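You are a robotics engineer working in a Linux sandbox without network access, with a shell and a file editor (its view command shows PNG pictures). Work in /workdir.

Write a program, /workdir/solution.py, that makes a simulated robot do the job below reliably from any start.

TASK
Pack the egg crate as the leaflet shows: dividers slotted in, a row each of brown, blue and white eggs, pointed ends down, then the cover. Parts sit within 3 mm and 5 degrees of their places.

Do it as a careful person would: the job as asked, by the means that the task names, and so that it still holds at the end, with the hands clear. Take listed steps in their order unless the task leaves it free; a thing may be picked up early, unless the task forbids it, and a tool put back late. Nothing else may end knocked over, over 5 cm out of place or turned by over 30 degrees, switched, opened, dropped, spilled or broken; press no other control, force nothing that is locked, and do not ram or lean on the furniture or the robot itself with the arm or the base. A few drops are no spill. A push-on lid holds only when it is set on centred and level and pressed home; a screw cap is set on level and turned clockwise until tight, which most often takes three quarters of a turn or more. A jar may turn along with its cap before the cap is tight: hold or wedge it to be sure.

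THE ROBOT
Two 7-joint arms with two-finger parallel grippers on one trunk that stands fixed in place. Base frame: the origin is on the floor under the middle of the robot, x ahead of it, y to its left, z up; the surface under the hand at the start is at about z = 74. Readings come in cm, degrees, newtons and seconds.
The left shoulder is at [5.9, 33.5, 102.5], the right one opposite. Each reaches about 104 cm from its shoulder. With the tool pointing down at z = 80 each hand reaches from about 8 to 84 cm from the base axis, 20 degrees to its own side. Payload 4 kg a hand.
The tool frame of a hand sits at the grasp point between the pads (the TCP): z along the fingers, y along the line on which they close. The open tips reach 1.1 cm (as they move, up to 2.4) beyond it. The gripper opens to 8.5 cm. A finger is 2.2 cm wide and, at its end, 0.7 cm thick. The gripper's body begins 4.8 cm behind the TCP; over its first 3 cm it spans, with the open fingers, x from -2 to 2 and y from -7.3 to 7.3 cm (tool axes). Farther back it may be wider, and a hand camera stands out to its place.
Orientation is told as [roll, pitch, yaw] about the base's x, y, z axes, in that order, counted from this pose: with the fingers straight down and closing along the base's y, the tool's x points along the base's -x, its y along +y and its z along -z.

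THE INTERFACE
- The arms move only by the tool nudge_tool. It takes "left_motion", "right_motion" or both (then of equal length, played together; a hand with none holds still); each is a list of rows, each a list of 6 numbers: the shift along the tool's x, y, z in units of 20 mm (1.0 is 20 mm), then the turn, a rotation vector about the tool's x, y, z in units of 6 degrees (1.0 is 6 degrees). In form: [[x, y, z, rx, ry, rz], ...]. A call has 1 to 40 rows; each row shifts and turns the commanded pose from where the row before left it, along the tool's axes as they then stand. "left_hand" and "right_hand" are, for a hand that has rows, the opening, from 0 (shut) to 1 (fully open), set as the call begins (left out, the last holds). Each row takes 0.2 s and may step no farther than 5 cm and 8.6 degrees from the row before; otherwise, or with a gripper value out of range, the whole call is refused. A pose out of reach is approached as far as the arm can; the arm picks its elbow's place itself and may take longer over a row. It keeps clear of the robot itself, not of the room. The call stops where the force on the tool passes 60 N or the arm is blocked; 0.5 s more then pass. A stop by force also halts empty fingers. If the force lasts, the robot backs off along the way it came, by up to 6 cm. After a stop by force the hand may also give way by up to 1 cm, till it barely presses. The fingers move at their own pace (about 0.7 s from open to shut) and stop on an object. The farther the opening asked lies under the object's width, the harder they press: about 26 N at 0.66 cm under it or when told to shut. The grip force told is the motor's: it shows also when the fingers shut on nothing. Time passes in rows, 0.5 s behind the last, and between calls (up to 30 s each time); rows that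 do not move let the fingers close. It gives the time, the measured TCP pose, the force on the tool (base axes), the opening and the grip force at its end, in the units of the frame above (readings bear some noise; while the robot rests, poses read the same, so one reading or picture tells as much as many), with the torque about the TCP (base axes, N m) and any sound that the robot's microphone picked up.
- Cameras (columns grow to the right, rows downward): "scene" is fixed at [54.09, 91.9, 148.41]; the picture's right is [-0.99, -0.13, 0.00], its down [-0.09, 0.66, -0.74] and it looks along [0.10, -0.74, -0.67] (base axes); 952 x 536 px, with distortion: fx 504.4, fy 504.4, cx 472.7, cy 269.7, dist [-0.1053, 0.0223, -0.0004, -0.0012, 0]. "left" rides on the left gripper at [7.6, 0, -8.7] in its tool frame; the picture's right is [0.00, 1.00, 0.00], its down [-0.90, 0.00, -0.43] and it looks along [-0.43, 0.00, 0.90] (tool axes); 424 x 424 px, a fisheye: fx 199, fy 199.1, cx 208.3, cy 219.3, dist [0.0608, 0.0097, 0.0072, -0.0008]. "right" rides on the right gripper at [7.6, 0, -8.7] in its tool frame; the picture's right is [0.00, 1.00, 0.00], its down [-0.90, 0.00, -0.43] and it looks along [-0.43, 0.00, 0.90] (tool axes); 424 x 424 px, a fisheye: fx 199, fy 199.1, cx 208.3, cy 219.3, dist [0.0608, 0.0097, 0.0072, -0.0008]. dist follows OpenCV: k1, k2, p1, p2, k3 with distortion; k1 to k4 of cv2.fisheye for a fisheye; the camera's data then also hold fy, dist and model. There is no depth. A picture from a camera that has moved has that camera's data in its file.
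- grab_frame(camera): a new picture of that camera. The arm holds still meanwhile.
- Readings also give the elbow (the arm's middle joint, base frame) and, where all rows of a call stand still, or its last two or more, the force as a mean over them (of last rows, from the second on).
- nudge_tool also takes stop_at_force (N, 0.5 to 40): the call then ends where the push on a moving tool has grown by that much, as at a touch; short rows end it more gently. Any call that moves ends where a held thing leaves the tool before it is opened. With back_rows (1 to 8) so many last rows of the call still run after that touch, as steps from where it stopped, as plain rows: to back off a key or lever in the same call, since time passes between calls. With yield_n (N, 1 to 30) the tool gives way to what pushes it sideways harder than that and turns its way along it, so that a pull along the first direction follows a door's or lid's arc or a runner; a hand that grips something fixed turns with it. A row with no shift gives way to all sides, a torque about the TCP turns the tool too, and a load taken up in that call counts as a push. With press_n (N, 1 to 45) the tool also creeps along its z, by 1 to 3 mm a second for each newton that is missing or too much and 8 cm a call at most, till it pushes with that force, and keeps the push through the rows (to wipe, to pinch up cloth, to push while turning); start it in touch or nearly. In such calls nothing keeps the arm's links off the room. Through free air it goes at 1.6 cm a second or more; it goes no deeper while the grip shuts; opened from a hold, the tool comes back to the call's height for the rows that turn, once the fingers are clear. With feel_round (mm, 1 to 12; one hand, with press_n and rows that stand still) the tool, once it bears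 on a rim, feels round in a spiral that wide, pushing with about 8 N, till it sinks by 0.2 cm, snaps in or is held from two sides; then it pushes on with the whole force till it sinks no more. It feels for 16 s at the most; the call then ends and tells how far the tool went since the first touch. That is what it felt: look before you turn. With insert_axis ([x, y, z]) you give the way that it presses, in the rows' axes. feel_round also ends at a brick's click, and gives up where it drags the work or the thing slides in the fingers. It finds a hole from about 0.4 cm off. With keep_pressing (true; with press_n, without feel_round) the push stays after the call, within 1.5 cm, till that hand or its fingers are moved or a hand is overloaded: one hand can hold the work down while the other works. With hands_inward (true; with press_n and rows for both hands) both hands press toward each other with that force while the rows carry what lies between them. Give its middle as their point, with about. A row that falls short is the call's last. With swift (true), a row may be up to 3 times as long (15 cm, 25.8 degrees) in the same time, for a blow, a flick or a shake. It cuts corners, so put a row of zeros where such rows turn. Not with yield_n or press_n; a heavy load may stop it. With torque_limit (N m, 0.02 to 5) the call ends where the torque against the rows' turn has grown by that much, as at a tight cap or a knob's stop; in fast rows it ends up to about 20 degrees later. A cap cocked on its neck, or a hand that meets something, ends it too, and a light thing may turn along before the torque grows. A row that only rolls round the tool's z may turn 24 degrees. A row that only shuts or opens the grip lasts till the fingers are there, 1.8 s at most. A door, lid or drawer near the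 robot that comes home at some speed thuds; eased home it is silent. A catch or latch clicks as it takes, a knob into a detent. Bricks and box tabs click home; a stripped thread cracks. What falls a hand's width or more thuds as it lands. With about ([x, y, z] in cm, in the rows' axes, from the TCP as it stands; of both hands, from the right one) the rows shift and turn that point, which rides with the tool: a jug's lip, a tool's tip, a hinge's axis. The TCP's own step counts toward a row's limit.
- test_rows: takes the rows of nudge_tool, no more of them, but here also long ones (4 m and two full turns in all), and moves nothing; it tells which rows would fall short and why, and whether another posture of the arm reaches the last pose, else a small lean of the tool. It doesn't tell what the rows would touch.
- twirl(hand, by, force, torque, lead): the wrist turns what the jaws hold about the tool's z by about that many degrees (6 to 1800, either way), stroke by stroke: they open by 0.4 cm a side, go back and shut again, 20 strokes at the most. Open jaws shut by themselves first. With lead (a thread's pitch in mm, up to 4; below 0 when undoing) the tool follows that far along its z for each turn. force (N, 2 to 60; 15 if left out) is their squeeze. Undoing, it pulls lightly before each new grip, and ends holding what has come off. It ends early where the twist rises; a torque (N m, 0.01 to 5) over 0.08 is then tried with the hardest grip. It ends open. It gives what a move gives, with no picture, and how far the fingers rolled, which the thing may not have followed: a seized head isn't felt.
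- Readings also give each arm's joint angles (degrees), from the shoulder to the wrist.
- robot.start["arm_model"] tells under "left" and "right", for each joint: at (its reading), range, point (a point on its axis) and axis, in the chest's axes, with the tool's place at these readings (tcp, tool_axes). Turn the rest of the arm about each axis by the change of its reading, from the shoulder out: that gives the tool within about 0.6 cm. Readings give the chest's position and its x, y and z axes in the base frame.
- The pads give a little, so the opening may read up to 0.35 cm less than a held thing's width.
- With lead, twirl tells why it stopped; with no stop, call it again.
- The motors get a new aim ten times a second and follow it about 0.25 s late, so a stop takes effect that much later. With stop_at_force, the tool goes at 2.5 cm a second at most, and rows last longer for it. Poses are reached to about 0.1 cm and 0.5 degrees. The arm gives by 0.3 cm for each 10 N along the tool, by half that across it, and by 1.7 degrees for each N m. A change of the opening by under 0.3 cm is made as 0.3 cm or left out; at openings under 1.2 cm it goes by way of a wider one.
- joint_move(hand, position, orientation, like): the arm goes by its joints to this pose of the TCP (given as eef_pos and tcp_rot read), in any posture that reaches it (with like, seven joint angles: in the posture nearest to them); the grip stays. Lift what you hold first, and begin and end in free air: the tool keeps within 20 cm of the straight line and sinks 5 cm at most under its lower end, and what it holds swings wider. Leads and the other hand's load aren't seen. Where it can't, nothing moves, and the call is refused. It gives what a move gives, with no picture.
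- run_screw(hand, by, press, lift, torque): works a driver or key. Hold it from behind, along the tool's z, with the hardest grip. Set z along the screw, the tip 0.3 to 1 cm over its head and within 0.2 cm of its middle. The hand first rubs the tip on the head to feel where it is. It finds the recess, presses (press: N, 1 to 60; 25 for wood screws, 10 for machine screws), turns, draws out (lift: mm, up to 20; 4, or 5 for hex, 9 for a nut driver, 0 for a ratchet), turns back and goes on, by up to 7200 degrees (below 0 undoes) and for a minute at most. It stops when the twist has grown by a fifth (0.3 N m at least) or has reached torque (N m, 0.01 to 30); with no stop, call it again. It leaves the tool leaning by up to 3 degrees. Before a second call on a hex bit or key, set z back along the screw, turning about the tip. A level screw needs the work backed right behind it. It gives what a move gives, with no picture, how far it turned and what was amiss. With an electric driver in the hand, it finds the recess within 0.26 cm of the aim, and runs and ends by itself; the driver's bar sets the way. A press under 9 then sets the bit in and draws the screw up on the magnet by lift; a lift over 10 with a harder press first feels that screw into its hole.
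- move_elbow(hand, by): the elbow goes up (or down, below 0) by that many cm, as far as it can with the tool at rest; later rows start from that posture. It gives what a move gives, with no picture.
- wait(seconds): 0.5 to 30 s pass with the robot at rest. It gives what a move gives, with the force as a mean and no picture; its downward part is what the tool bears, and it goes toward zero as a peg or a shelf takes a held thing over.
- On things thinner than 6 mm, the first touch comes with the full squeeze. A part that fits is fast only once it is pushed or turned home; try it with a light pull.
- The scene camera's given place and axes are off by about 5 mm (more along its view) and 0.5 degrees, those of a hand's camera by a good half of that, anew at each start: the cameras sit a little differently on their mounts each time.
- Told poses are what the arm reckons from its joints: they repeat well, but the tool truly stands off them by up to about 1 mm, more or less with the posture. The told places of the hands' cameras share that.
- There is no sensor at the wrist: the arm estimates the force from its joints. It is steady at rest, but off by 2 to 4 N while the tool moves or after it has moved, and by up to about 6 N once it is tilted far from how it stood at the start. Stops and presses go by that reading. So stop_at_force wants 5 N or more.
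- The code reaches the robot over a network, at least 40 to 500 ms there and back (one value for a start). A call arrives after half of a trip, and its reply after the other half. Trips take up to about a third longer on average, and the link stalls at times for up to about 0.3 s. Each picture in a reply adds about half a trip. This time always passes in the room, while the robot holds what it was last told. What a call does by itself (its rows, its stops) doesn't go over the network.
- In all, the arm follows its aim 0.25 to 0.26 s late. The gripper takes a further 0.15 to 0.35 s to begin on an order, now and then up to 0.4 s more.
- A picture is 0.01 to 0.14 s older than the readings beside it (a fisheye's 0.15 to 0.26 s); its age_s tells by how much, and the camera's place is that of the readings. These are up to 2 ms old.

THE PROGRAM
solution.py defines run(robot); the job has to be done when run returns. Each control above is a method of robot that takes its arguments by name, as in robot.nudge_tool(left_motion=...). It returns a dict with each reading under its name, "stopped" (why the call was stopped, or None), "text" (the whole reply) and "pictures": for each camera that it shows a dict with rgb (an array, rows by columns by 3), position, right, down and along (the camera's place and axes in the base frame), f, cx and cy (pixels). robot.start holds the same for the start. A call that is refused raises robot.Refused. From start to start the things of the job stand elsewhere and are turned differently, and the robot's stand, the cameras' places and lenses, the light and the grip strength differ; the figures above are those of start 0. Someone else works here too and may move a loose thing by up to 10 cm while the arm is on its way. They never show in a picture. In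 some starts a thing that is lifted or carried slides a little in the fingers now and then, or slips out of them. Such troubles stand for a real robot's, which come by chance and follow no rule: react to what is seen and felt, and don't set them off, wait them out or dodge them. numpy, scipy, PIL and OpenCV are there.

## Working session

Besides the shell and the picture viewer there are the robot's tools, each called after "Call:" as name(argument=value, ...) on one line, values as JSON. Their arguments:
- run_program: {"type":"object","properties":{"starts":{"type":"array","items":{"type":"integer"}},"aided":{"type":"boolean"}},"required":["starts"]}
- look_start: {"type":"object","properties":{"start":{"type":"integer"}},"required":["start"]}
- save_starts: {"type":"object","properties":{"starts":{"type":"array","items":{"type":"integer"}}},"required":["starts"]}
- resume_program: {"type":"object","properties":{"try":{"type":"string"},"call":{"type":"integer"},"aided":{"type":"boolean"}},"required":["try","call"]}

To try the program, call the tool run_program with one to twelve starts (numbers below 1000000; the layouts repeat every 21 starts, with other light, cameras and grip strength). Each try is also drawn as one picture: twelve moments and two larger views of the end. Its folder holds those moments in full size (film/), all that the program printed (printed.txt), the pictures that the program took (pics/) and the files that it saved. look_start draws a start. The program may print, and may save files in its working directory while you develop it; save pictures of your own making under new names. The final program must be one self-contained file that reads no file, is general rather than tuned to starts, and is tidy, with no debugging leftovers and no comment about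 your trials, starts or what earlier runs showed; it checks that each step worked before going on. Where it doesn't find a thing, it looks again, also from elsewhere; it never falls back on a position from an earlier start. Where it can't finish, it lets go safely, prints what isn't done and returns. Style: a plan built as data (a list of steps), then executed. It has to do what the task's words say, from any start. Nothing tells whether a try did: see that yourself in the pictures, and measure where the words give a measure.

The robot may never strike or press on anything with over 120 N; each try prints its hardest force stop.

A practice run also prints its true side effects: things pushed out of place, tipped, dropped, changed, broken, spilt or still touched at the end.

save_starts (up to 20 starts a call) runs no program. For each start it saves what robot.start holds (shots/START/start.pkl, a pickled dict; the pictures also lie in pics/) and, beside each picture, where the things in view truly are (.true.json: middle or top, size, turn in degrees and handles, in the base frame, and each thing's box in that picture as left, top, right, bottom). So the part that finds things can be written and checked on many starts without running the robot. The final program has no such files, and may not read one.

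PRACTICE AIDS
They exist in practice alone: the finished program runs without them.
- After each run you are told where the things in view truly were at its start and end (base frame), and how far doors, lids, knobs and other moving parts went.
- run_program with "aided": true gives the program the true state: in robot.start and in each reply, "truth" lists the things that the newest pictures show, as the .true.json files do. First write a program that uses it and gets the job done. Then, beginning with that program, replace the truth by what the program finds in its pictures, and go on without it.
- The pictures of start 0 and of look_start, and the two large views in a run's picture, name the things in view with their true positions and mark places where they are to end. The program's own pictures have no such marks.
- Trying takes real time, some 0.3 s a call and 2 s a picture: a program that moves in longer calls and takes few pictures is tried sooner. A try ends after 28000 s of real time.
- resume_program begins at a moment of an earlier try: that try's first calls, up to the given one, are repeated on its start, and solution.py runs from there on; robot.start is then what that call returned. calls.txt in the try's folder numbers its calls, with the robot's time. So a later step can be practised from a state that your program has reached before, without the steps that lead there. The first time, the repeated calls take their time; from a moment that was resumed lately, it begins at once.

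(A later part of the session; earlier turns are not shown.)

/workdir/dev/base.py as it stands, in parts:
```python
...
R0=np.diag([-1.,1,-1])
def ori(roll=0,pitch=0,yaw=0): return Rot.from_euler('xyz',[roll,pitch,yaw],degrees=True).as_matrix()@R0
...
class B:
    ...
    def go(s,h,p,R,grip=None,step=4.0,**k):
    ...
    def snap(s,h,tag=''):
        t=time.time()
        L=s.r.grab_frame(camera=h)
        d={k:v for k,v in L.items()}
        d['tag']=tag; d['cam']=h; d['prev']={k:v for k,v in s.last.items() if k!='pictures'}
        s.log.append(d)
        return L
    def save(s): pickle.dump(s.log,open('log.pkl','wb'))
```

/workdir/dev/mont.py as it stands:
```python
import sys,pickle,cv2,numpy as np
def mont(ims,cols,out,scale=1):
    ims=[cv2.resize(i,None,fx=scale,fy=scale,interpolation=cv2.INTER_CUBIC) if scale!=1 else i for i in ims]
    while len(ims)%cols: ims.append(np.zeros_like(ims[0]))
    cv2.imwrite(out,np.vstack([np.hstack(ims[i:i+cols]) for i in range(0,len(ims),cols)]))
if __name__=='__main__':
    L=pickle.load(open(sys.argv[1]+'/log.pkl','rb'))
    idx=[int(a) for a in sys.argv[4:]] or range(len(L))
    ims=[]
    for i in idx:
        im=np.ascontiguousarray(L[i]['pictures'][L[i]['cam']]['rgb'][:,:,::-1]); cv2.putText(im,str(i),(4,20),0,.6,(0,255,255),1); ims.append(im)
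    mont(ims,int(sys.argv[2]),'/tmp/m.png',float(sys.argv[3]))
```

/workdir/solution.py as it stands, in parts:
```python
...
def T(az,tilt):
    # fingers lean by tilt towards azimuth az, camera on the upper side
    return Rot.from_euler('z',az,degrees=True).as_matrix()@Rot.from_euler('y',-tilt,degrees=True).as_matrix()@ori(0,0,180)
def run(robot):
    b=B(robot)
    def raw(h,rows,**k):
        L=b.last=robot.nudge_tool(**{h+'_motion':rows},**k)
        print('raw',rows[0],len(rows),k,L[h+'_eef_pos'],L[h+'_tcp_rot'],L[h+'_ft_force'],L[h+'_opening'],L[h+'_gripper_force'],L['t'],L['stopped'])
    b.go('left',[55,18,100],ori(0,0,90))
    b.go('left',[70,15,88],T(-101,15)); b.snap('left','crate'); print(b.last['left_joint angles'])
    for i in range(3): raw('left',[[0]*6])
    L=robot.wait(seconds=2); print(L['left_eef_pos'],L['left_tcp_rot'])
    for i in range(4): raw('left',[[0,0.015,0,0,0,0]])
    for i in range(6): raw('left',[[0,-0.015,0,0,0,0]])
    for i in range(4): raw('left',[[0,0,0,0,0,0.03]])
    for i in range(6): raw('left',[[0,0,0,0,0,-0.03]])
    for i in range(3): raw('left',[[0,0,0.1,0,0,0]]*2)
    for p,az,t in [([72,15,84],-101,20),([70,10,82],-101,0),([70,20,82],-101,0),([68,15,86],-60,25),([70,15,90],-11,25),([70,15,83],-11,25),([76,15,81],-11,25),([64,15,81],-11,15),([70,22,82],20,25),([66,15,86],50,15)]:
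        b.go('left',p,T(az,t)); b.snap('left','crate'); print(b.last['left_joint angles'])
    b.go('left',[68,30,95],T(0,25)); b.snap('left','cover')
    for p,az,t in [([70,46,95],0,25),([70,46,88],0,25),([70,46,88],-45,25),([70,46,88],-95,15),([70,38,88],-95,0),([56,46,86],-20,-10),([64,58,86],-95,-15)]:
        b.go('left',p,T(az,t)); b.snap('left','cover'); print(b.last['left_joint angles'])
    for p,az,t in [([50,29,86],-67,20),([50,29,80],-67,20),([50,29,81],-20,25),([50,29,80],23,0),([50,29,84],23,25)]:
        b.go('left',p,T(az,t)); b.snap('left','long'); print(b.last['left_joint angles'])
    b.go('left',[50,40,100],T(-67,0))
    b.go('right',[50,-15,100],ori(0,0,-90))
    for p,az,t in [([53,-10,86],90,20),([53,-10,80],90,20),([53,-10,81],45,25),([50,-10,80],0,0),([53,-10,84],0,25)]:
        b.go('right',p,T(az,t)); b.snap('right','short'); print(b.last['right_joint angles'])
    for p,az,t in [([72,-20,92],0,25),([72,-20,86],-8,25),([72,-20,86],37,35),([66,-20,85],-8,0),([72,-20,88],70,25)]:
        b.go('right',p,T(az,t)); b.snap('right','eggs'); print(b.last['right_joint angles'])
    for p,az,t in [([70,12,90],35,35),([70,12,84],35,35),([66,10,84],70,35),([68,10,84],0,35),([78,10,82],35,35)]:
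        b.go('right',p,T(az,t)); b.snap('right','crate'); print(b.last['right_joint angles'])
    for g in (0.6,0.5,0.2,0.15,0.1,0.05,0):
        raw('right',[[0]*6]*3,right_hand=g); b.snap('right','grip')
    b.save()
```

View /tmp/m.png

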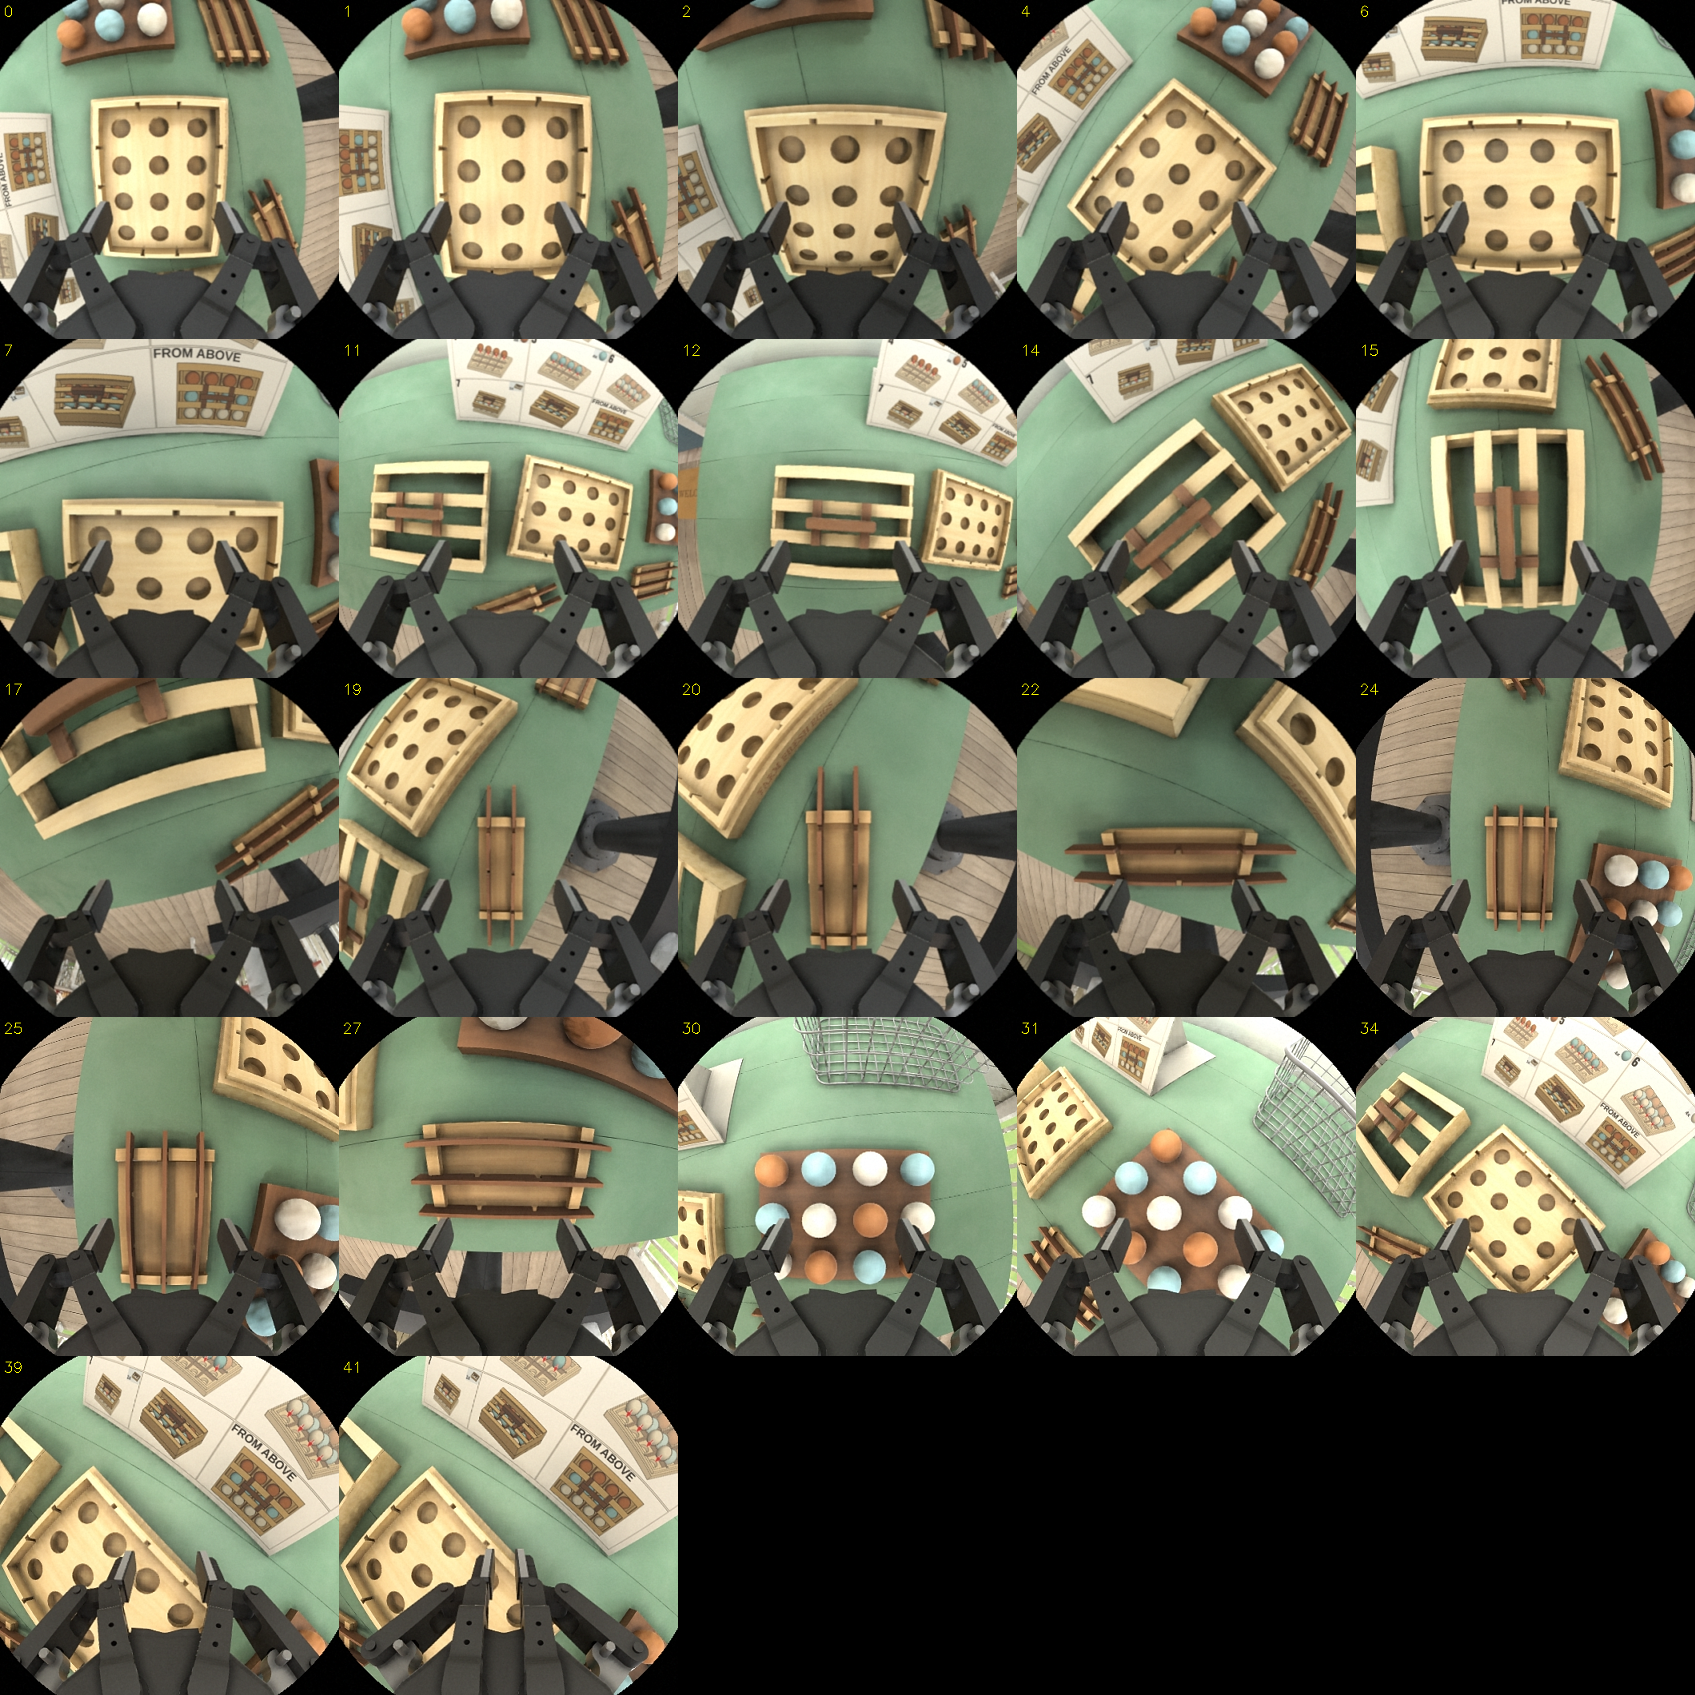

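```bash
cd /workdir; python3 - <<'EOF'
import pickle,numpy as np,sys
sys.path.insert(0,'dev')
from base import *
L=pickle.load(open('runs/004_start0/log.pkl','rb'))[:39]+pickle.load(open('runs/003_start0/log.pkl','rb'))
Ms=[];ts=[];Rs=[]
for d in L:
    h=d['cam'];P=d['pictures'][h]
    Rc=np.array([P['right'],P['down'],P['along']]).T
    R=ori(*d['prev'][h+'_tcp_rot'])
    Ms.append(R.T@Rc); ts.append(R.T@(P['position']-np.array(d['prev'][h+'_eef_pos'])))
M=Rot.from_matrix(np.array(Ms)).mean().as_matrix();print(M.round(4),np.mean(ts,0),np.std(ts,0),np.degrees(np.arcsin(-M[0,2])))
print((Rot.from_matrix(np.array(Ms))*Rot.from_matrix(M).inv()).as_rotvec(degrees=True).std(0))
a=np.arcsin(-M[0,2]);M=np.array([[0,1,0],[-np.cos(a),0,-np.sin(a)],[-np.sin(a),0,np.cos(a)]]).T
for d in L:
    h=d['cam'];P=d['pictures'][h]
    Rc=np.array([P['right'],P['down'],P['along']]).T
    Rs.append(Rot.from_matrix(Rc@M.T).as_matrix())
Rs=np.array(Rs)
def per(v,name):
    qs=np.linspace(0.002,0.02,3000)
    sc=np.array([abs(np.exp(2j*np.pi*v/q).mean(0)) for q in qs])
    print(name,[(round(qs[sc[:,k].argmax()],5),round(sc[:,k].max(),2)) for k in range(v.shape[1])])
for nm,A in [('abs',Rs),('R R0',Rs@R0),('R0 R',R0@Rs)]:
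    r=Rot.from_matrix(A)
    per(r.as_rotvec(),nm+' rotvec'); per(r.as_quat(canonical=True),nm+' quat'); per(r.as_euler('xyz'),nm+' xyz'); per(r.as_euler('XYZ'),nm+' XYZ')
per(Rs.reshape(-1,9),'mat')
EOF
```

```text
[[-5.000e-04 -9.028e-01 -4.300e-01]
 [ 1.000e+00 -5.000e-04 -1.000e-04]
 [-1.000e-04 -4.300e-01  9.028e-01]] [ 7.6509002   0.00906025 -8.65104589] [0.07257087 0.07659871 0.0498592 ] 25.46755260403323
[0.07191368 0.07370461 0.07518893]
abs rotvec [(np.float64(0.01303), np.float64(0.41)), (np.float64(0.01127), np.float64(0.39)), (np.float64(0.00375), np.float64(0.37))]
abs quat [(np.float64(0.01394), np.float64(0.43)), (np.float64(0.0188), np.float64(0.44)), (np.float64(0.01794), np.float64(0.6)), (np.float64(0.00726), np.float64(0.57))]
abs xyz [(np.float64(0.01993), np.float64(0.81)), (np.float64(0.01751), np.float64(0.53)), (np.float64(0.01746), np.float64(0.51))]
abs XYZ [(np.float64(0.0198), np.float64(0.54)), (np.float64(0.0196), np.float64(0.42)), (np.float64(0.01438), np.float64(0.38))]
R R0 rotvec [(np.float64(0.01563), np.float64(0.41)), (np.float64(0.0091), np.float64(0.34)), (np.float64(0.01178), np.float64(0.43))]
R R0 quat [(np.float64(0.01795), np.float64(0.59)), (np.float64(0.01352), np.float64(0.53)), (np.float64(0.01162), np.float64(0.39)), (np.float64(0.01876), np.float64(0.45))]
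R R0 xyz [(np.float64(0.02), np.float64(0.52)), (np.float64(0.01751), np.float64(0.53)), (np.float64(0.01744), np.float64(0.54))]
R R0 XYZ [(np.float64(0.00349), np.float64(0.42)), (np.float64(0.0196), np.float64(0.42)), (np.float64(0.01141), np.float64(0.47))]
R0 R rotvec [(np.float64(0.01563), np.float64(0.41)), (np.float64(0.0091), np.float64(0.34)), (np.float64(0.01178), np.float64(0.43))]
R0 R quat [(np.float64(0.01795), np.float64(0.59)), (np.float64(0.01352), np.float64(0.53)), (np.float64(0.01162), np.float64(0.39)), (np.float64(0.01876), np.float64(0.45))]
R0 R xyz [(np.float64(0.02), np.float64(0.52)), (np.float64(0.01751), np.float64(0.53)), (np.float64(0.01744), np.float64(0.54))]
R0 R XYZ [(np.float64(0.00349), np.float64(0.42)), (np.float64(0.0196), np.float64(0.42)), (np.float64(0.01141), np.float64(0.47))]
mat [(np.float64(0.018), np.float64(0.48)), (np.float64(0.0192), np.float64(0.51)), (np.float64(0.01806), np.float64(0.37)), (np.float64(0.01884), np.float64(0.4)), (np.float64(0.00995), np.float64(0.57)), (np.float64(0.01939), np.float64(0.4)), (np.float64(0.01635), np.float64(0.52)), (np.float64(0.02), np.float64(0.57)), (np.float64(0.00859), np.float64(0.75))]
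```

```bash
cd /workdir; python3 - <<'EOF'
import pickle,cv2,numpy as np,sys
sys.path.insert(0,'dev')
from mont import mont
ims=[]
for s in range(40):
    st=pickle.load(open('shots/%d/start.pkl'%s,'rb'))
    P=st['pictures']['left' if s%2 else 'right']
    im=np.ascontiguousarray(P['rgb'][130:330,:,::-1]); cv2.putText(im,str(s),(4,20),0,.6,(0,255,255),1); ims.append(im)
    if s<8: print(s,[(c,st['pictures'][c]['f'],st['pictures'][c]['cx'],st['pictures'][c]['cy'],st['pictures'][c]['dist'],st['pictures'][c]['rgb'].shape) for c in('left',)])
mont(ims,5,'/tmp/m.png',0.85)
print({(pickle.load(open('shots/%d/start.pkl'%s,'rb'))['pictures'][c]['rgb'].shape,pickle.load(open('shots/%d/start.pkl'%s,'rb'))['pictures'][c]['model'],c) for s in range(40) for c in ('left','right','scene')})
for s in range(40):
    st=pickle.load(open('shots/%d/start.pkl'%s,'rb'))
    if s in (0,1,2,11,15) or abs(st['right_eef_pos'][1])>30 or abs(st['left_eef_pos'][1])>30: print(s,st['left_eef_pos'],st['left_tcp_rot'],st['left_joint angles'],st['right_eef_pos'],st['right_tcp_rot'],st['right_joint angles'])
EOF
```

```text
0 [('left', 199.0, 208.3, 219.3, array([ 0.0608,  0.0097,  0.0072, -0.0008]), (424, 424, 3))]
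1 [('left', 199.0, 208.3, 219.3, array([ 0.0608,  0.0097,  0.0072, -0.0008]), (424, 424, 3))]
2 [('left', 199.0, 208.3, 219.3, array([ 0.0608,  0.0097,  0.0072, -0.0008]), (424, 424, 3))]
3 [('left', 199.0, 208.3, 219.3, array([ 0.0608,  0.0097,  0.0072, -0.0008]), (424, 424, 3))]
4 [('left', 199.0, 208.3, 219.3, array([ 0.0608,  0.0097,  0.0072, -0.0008]), (424, 424, 3))]
5 [('left', 199.0, 208.3, 219.3, array([ 0.0608,  0.0097,  0.0072, -0.0008]), (424, 424, 3))]
6 [('left', 199.0, 208.3, 219.3, array([ 0.0608,  0.0097,  0.0072, -0.0008]), (424, 424, 3))]
7 [('left', 199.0, 208.3, 219.3, array([ 0.0608,  0.0097,  0.0072, -0.0008]), (424, 424, 3))]
{((424, 424, 3), 'fisheye', 'left'), ((536, 952, 3), 'radial', 'scene'), ((424, 424, 3), 'fisheye', 'right')}
0 [51.25, 18.07, 102.12] [0.0, 0.0, -0.1] [-5.5, 29.1, -38.8, 79.2, 18.1, 78.0, 146.5] [42.55, -17.52, 106.35] [0.0, 0.0, -0.1] [-11.2, 17.4, -45.9, 88.2, 12.6, 79.7, 144.3]
1 [52.11, 24.28, 100.56] [0.0, 0.0, -0.1] [-17.4, 30.7, -45.8, 82.7, 22.2, 75.9, 150.3] [49.95, -21.51, 102.06] [0.1, 0.0, -0.1] [-21.8, 33.4, -61.7, 83.5, 29.4, 80.4, 139.2]
2 [50.63, 19.74, 104.92] [-0.1, 0.0, 0.0] [-5.1, 25.5, -34.2, 77.7, 14.1, 81.0, 151.4] [49.4, -22.86, 103.46] [0.0, -0.2, -0.1] [-25.4, 32.9, -65.3, 83.4, 30.0, 82.5, 139.7]
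11 [51.45, 17.76, 98.98] [0.0, -0.1, 0.1] [0.0, 28.8, -29.4, 83.0, 14.5, 71.9, 149.1] [30.14, -58.1, 106.77] [0.0, 0.0, -0.1] [-44.9, 5.5, 1.5, 96.6, -0.2, 77.8, -133.6]
15 [52.49, 14.04, 102.27] [0.0, -0.1, 0.0] [-1.1, 33.4, -41.8, 73.4, 21.8, 81.1, 140.8] [55.13, -29.77, 98.22] [0.2, 0.1, 0.0] [-29.0, 41.0, -61.1, 80.2, 35.5, 79.3, 147.7]
25 [48.47, 24.52, 106.91] [0.0, 0.0, 0.0] [-20.3, 23.3, -47.8, 80.8, 17.1, 83.3, 152.9] [30.45, -57.84, 106.33] [0.0, 0.0, -0.1] [-42.5, 5.7, 3.4, 97.3, -0.3, 77.0, -134.0]
35 [51.38, 17.73, 101.3] [0.1, 0.0, -0.1] [-7.4, 30.9, -43.4, 79.7, 21.3, 77.6, 143.7] [30.48, -57.77, 105.77] [0.0, 0.0, 0.0] [-42.7, 5.8, 3.2, 98.2, -0.3, 76.0, -134.0]
```

View /tmp/m.png

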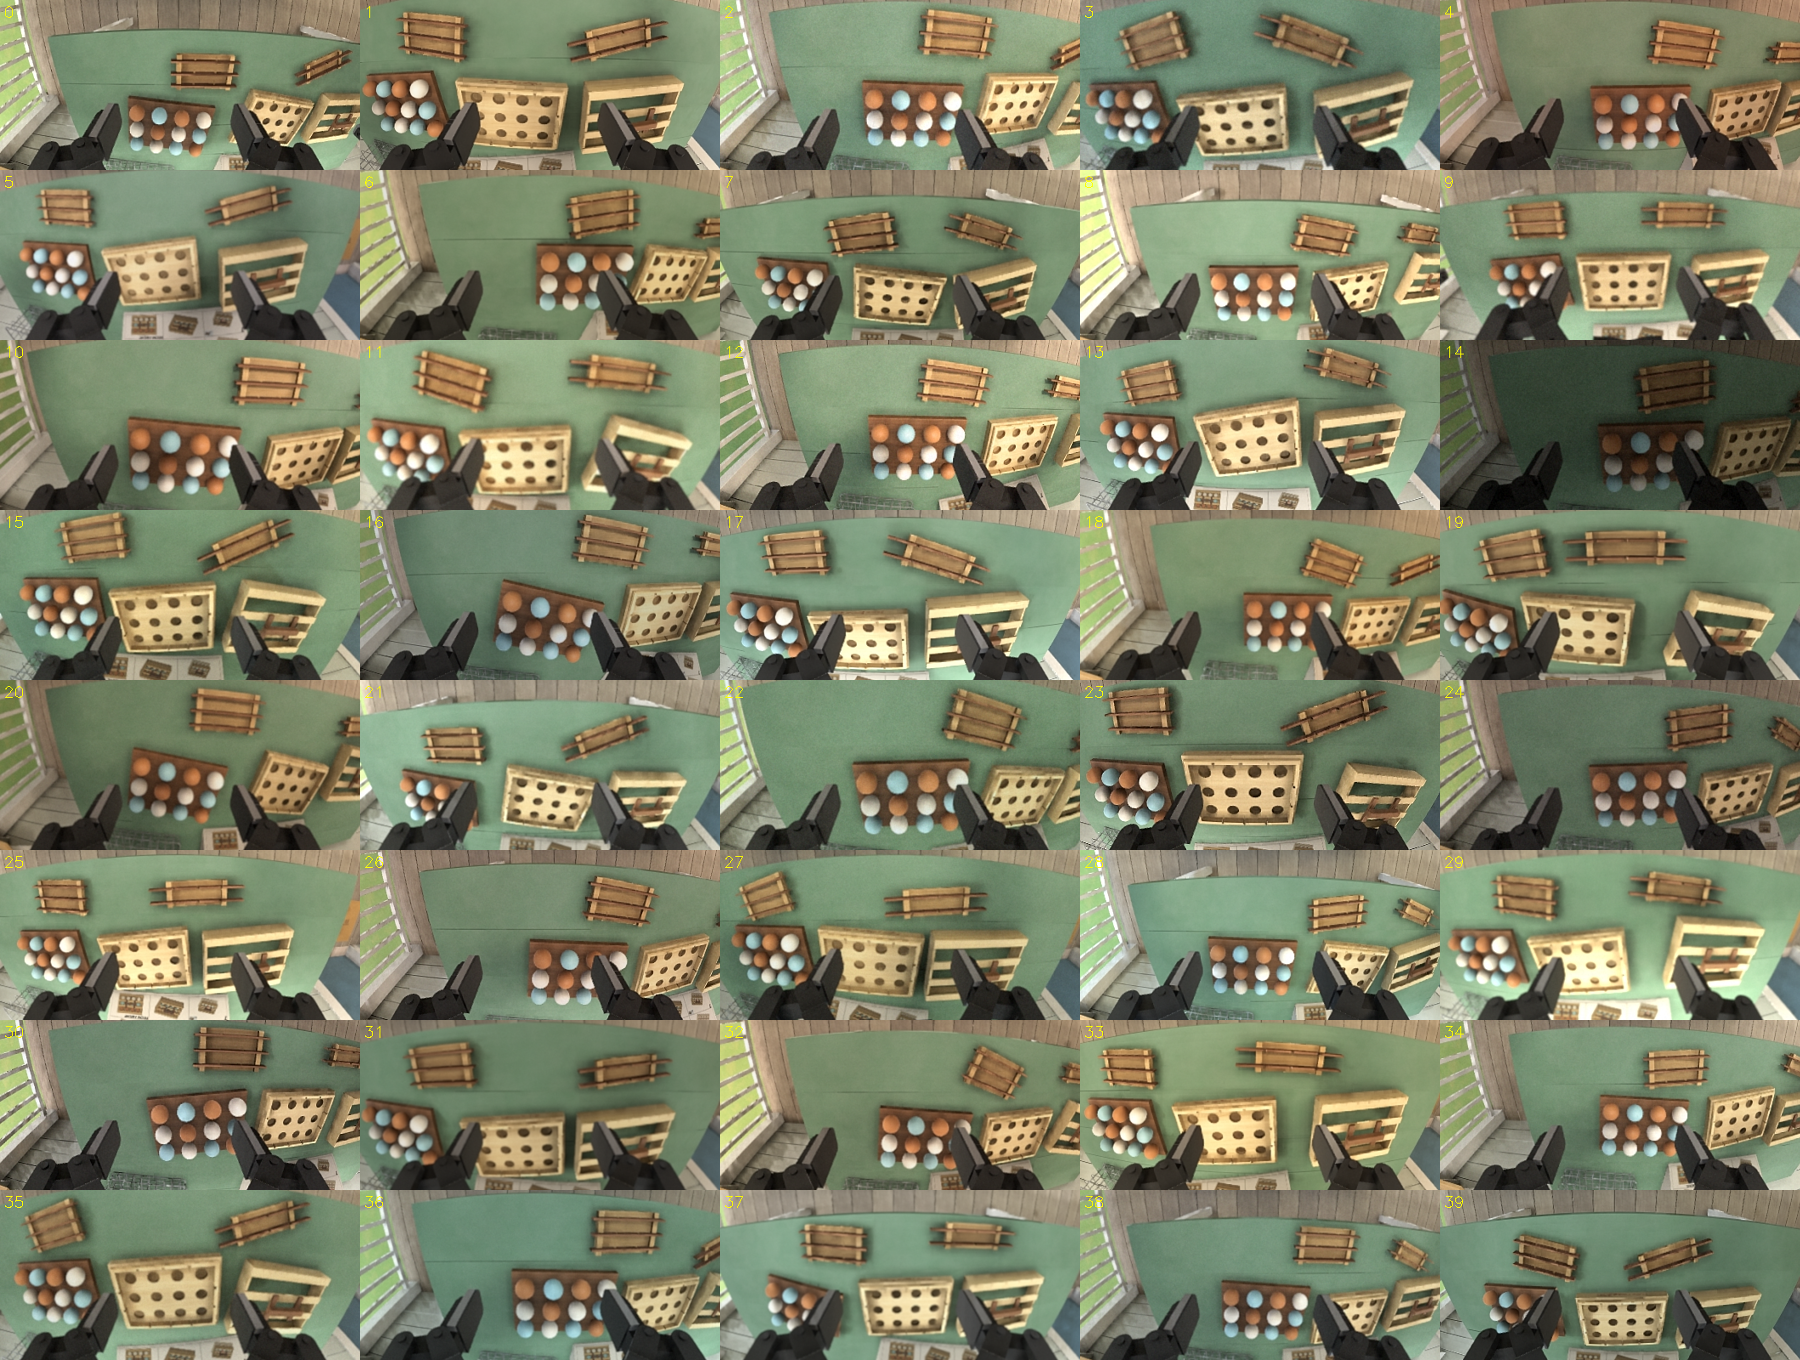

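```bash
cd /workdir; cat > dev/geo.py <<'EOF'
import numpy as np,cv2,pickle
from scipy.spatial.transform import Rotation as Rot
from scipy.optimize import least_squares
from scipy.ndimage import map_coordinates
def Rz(a): return Rot.from_euler('z',a,degrees=True).as_matrix()
class Cam:
    def __init__(s,P):
        s.P=P;s.rgb=P['rgb'];s.R0=Rot.from_matrix(np.array([P['right'],P['down'],P['along']]).T).as_matrix();s.p0=np.array(P['position'],float);s.R=s.R0;s.p=s.p0
        s.f=np.array([P['f'],P['fy']]);s.c=np.array([P['cx'],P['cy']]);s.k=np.array(P['dist'])
        s.img=cv2.GaussianBlur(s.rgb.astype(np.float32),(0,0),0.6)
    def corr(s,d):
        s.p=s.p0+s.R0@d[:3]; s.R=s.R0@Rot.from_rotvec(np.radians(d[3:6])).as_matrix()
    def proj(s,X):
        Y=(X-s.p)@s.R; r=np.hypot(Y[...,0],Y[...,1])+1e-12; th=np.arctan2(r,Y[...,2]);t2=th*th
        d=th*(1+t2*(s.k[0]+t2*(s.k[1]+t2*(s.k[2]+t2*s.k[3]))))
        return Y[...,:2]*(d/r)[...,None]*s.f+s.c
    def ray(s,uv):
        q=(np.array(uv,float)-s.c)/s.f;d=np.linalg.norm(q,axis=-1);th=d.copy()
        for i in range(15):
            t2=th*th;th=d/(1+t2*(s.k[0]+t2*(s.k[1]+t2*(s.k[2]+t2*s.k[3]))))
        return np.concatenate([q/d[...,None]*np.sin(th)[...,None],np.cos(th)[...,None]],-1)@s.R.T
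    def sample(s,uv):
        return np.stack([map_coordinates(s.img[...,c],[uv[...,1],uv[...,0]],order=1,mode='nearest') for c in range(3)],-1)
    def ortho(s,O,ex,ey,xr,yr,res):
        x,y=np.meshgrid(np.arange(*xr,res),np.arange(*yr,res))
        uv=s.proj(O+x[...,None]*ex+y[...,None]*ey).astype(np.float32)
        return cv2.remap(s.rgb,uv[...,0],uv[...,1],cv2.INTER_CUBIC)
def search(c,X,Xin,w,rad):
    uv=c.proj(X);n=c.proj(Xin)-uv
    return uv,n
def holes(r=1.5,px=5.6,py=5.6,n=24):
    a=np.arange(n)*2*np.pi/n;d=np.stack([np.cos(a),np.sin(a),0*a],1);t=np.stack([-np.sin(a),np.cos(a),0*a],1)
    P=np.array([[(i-1.5)*px,(j-1)*py,0]+r*d for i in range(4) for j in range(3)]).reshape(-1,3)
    return P,np.tile(t,(12,1)),np.tile(d,(12,1))
def measure(c,X,T,D,w,rad):
    uv=c.proj(X);t=c.proj(X+.01*T)-uv;t/=np.linalg.norm(t,axis=1)[:,None];n=np.stack([-t[:,1],t[:,0]],1)
    n*=np.sign(((c.proj(X+.01*D)-uv)*n).sum(1))[:,None]
    s=np.arange(-rad-1,rad+1.01,.5)
    pr=c.sample(uv[:,None]+s[None,:,None]*n[:,None]);f=pr@w
    g=f[:,2:]-f[:,:-2];k=np.clip(g.argmax(1),1,g.shape[1]-2);i=np.arange(len(k))
    a,b,d=g[i,k-1],g[i,k],g[i,k+1]
    off=s[k+1]+.5*np.clip(.5*(a-d)/np.minimum(a-2*b+d,-1e-6),-1,1)
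    ok=(b>4)&(b>=a)&(b>=d)&(pr.max(2).min(1)>62)&(uv.min(1)>5)&(uv.max(1)<418)
    return uv+off[:,None]*n,n,ok
EOF
cat > dev/cal1.py <<'EOF'
import sys;sys.path.insert(0,'dev')
from geo import *
L=pickle.load(open('runs/004_start0/log.pkl','rb'))
C=[Cam(d['pictures'][d['cam']]) for d in L if d['tag']=='crate' and d['cam']=='left']
def W(x,P): return P@Rz(x[2]).T+[x[0],x[1],x[3]]
x=np.array([70.8,15,-101,75.6,1.5,5.6,5.6,0,0,0,0,0,0,0,0,0])
def setc(x):
    for c in C: c.corr(x[7:13]); c.f=np.array([199,199.1])*(1+x[13]/100); c.c=np.array([208.3,219.3])+x[14:16]
for rad in (7,5,3,2,2):
    setc(x);P,T,D=holes(*x[4:7]);R=Rz(x[2])
    M=[measure(c,W(x,P),T@R.T,D@R.T,np.array([.4,.4,.2]),rad) for c in C]
    def res(x):
        setc(x);X=W(x,holes(*x[4:7])[0])
        return np.concatenate([((c.proj(X)-q)*n).sum(1)[ok] for c,(q,n,ok) in zip(C,M)]+[x[13:16]*1])
    s=least_squares(res,x,loss='cauchy',f_scale=.4);x=s.x
    print(x.round(3),np.median(abs(s.fun)),len(s.fun))
setc(x);X=W(x,holes(*x[4:7])[0]);out=[]
for c,(q,n,ok) in zip(C,M):
    def r(d): c.corr(d); return ((c.proj(X)-q)*n).sum(1)[ok]
    s=least_squares(r,x[7:13],loss='cauchy',f_scale=.3);print((s.x-x[7:13]).round(3),np.median(abs(r(x[7:13]))).round(3),np.median(abs(s.fun)).round(3),ok.sum()); r(s.x)
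pickle.dump((x,C),open('/tmp/cal.pkl','wb'))
EOF
python3 dev/cal1.py
```

```text
[  70.791   14.885 -101.51    75.131    1.452    5.627    5.62     0.253
   -0.266    0.198    0.919   -0.375    0.125   -1.27    -1.982   -3.477] 0.3126278108241298 2835
[  70.789   14.884 -101.51    75.147    1.471    5.619    5.611    0.263
   -0.227    0.136    0.706   -0.459    0.103   -0.948   -2.204   -2.42 ] 0.23946710624754192 2858
[  70.788   14.884 -101.511   75.141    1.471    5.62     5.611    0.267
   -0.222    0.165    0.73    -0.43     0.102   -1.048   -2.071   -2.438] 0.25567570182549965 2846
[ 7.07870e+01  1.48820e+01 -1.01512e+02  7.51030e+01  1.47200e+00
  5.62000e+00  5.61200e+00  2.72000e-01 -2.11000e-01  2.06000e-01
  6.91000e-01 -3.82000e-01  9.70000e-02 -1.06800e+00 -1.87700e+00
 -2.17900e+00] 0.23812165660070134 2734
[ 7.07870e+01  1.48810e+01 -1.01513e+02  7.50980e+01  1.47200e+00
  5.62000e+00  5.61100e+00  2.73000e-01 -2.09000e-01  2.11000e-01
  6.79000e-01 -3.80000e-01  9.70000e-02 -1.06300e+00 -1.86500e+00
 -2.11700e+00] 0.23501109226184308 2718
[-0.028  0.063 -0.046  0.239  0.084  0.142] 0.269 0.116 287
[ 0.026  0.023 -0.066  0.088 -0.141  0.09 ] 0.252 0.106 282
[-0.017  0.071  0.009  0.114  0.115 -0.226] 0.318 0.137 277
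[ 0.06  -0.283 -0.087  0.009 -0.113  0.052] 1.282 0.215 131
[-0.146  0.063 -0.002 -0.032  0.115 -0.026] 0.725 0.106 275
[ 0.034  0.127  0.054  0.158 -0.019  0.037] 0.258 0.132 269
[ 0.028  0.051  0.031  0.183 -0.064  0.011] 0.123 0.104 244
[ 0.04   0.053 -0.022  0.221 -0.065  0.076] 0.155 0.138 158
[-0.013  0.018  0.018  0.071  0.043  0.009] 0.123 0.122 283
[ 0.029  0.06  -0.033  0.147 -0.178 -0.085] 0.193 0.105 234
[ 0.067  0.026 -0.022  0.073 -0.138 -0.074] 0.131 0.092 275
```

```bash
cd /workdir; cat dev/base.py > solution.py; cat >> solution.py <<'EOF'
def T(az,tilt):
    return Rot.from_euler('z',az,degrees=True).as_matrix()@Rot.from_euler('y',-tilt,degrees=True).as_matrix()@ori(0,0,180)
def run(robot):
    b=B(robot)
    tr=robot.start['truth']; print(tr[0])
    cr=[e for e in tr if e['name']=='egg crate'][0]; c=np.array(cr['centre'])*[1,1,0]
    def view(h,p,R,tag,grip=None):
        b.go(h,p,R,grip=grip,step=3.0); b.last=robot.wait(seconds=0.5); b.snap(h,tag); b.log[-1]['truth0']=tr
    j=robot.start['right_joint angles'][6]
    b.go('left',[47,32,100],ori(0,0,90))
    b.go('right',[47,-18,100],ori(0,0,-90 if j>0 else 90))
    view('left',[47,30,98],T(0,25),'over')
    view('right',[47,-14,98],T(0,25),'over')
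    b.go('right',[50,-30,98],T(0,25))
    for d,az,t in [((0,0,86),-100,20),((0,0,84),-90,0),((0,0,86),-50,25),((-3,0,92),0,25),((-3,0,84),0,15),((-2,0,82),0,40),((-2,0,85),45,25),((-4,0,85),80,10)]:
        view('left',c+d,T(az,t),'crate')
    for g in (0.62,0.2,0.05):
        b.last=robot.nudge_tool(left_motion=[[0]*6],left_hand=g);b.last=robot.wait(seconds=0.5); b.snap('left','grip')
    b.go('left',[62,25,95],T(0,25),grip=1.0)
    for p,az,t in [([66,46,90],0,25),([70,46,88],-90,15),([64,46,88],0,0),([70,40,88],-90,-10)]:
        view('left',p,T(az,t),'cover')
    lg=np.mean([e['centre'] for e in tr if e['name']=='long divider'],0)*[1,1,0]
    for d,az,t in [((0,0,84),-90,20),((0,0,81),-45,25),((0,0,81),0,5)]:
        view('left',lg+d,T(az,t),'long')
    b.go('left',[50,45,98],T(0,25))
    sh=np.mean([e['centre'] for e in tr if e['name']=='short divider'],0)*[1,1,0]
    for d,az,t in [((0,0,84),90,20),((0,0,82),45,25),((-2,0,82),0,5)]:
        view('right',sh+d,T(az,t),'short')
    for p,az,t in [([68,-18,90],0,25),([70,-18,85],45,35),([62,-18,85],0,0),([74,-18,85],0,55)]:
        view('right',p,T(az,t),'eggs')
    for d,az,t in [((-5,-3,92),35,35),((-3,-2,84),35,40),((-4,-3,85),75,30),((-5,-4,85),0,30),((-8,-8,85),35,10)]:
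        view('right',c+d,T(az,t),'crate')
    for g in (0.62,0.2,0.05):
        b.last=robot.nudge_tool(right_motion=[[0]*6],right_hand=g);b.last=robot.wait(seconds=0.5); b.snap('right','grip')
    b.save()
EOF
```

```text
(no output)
```

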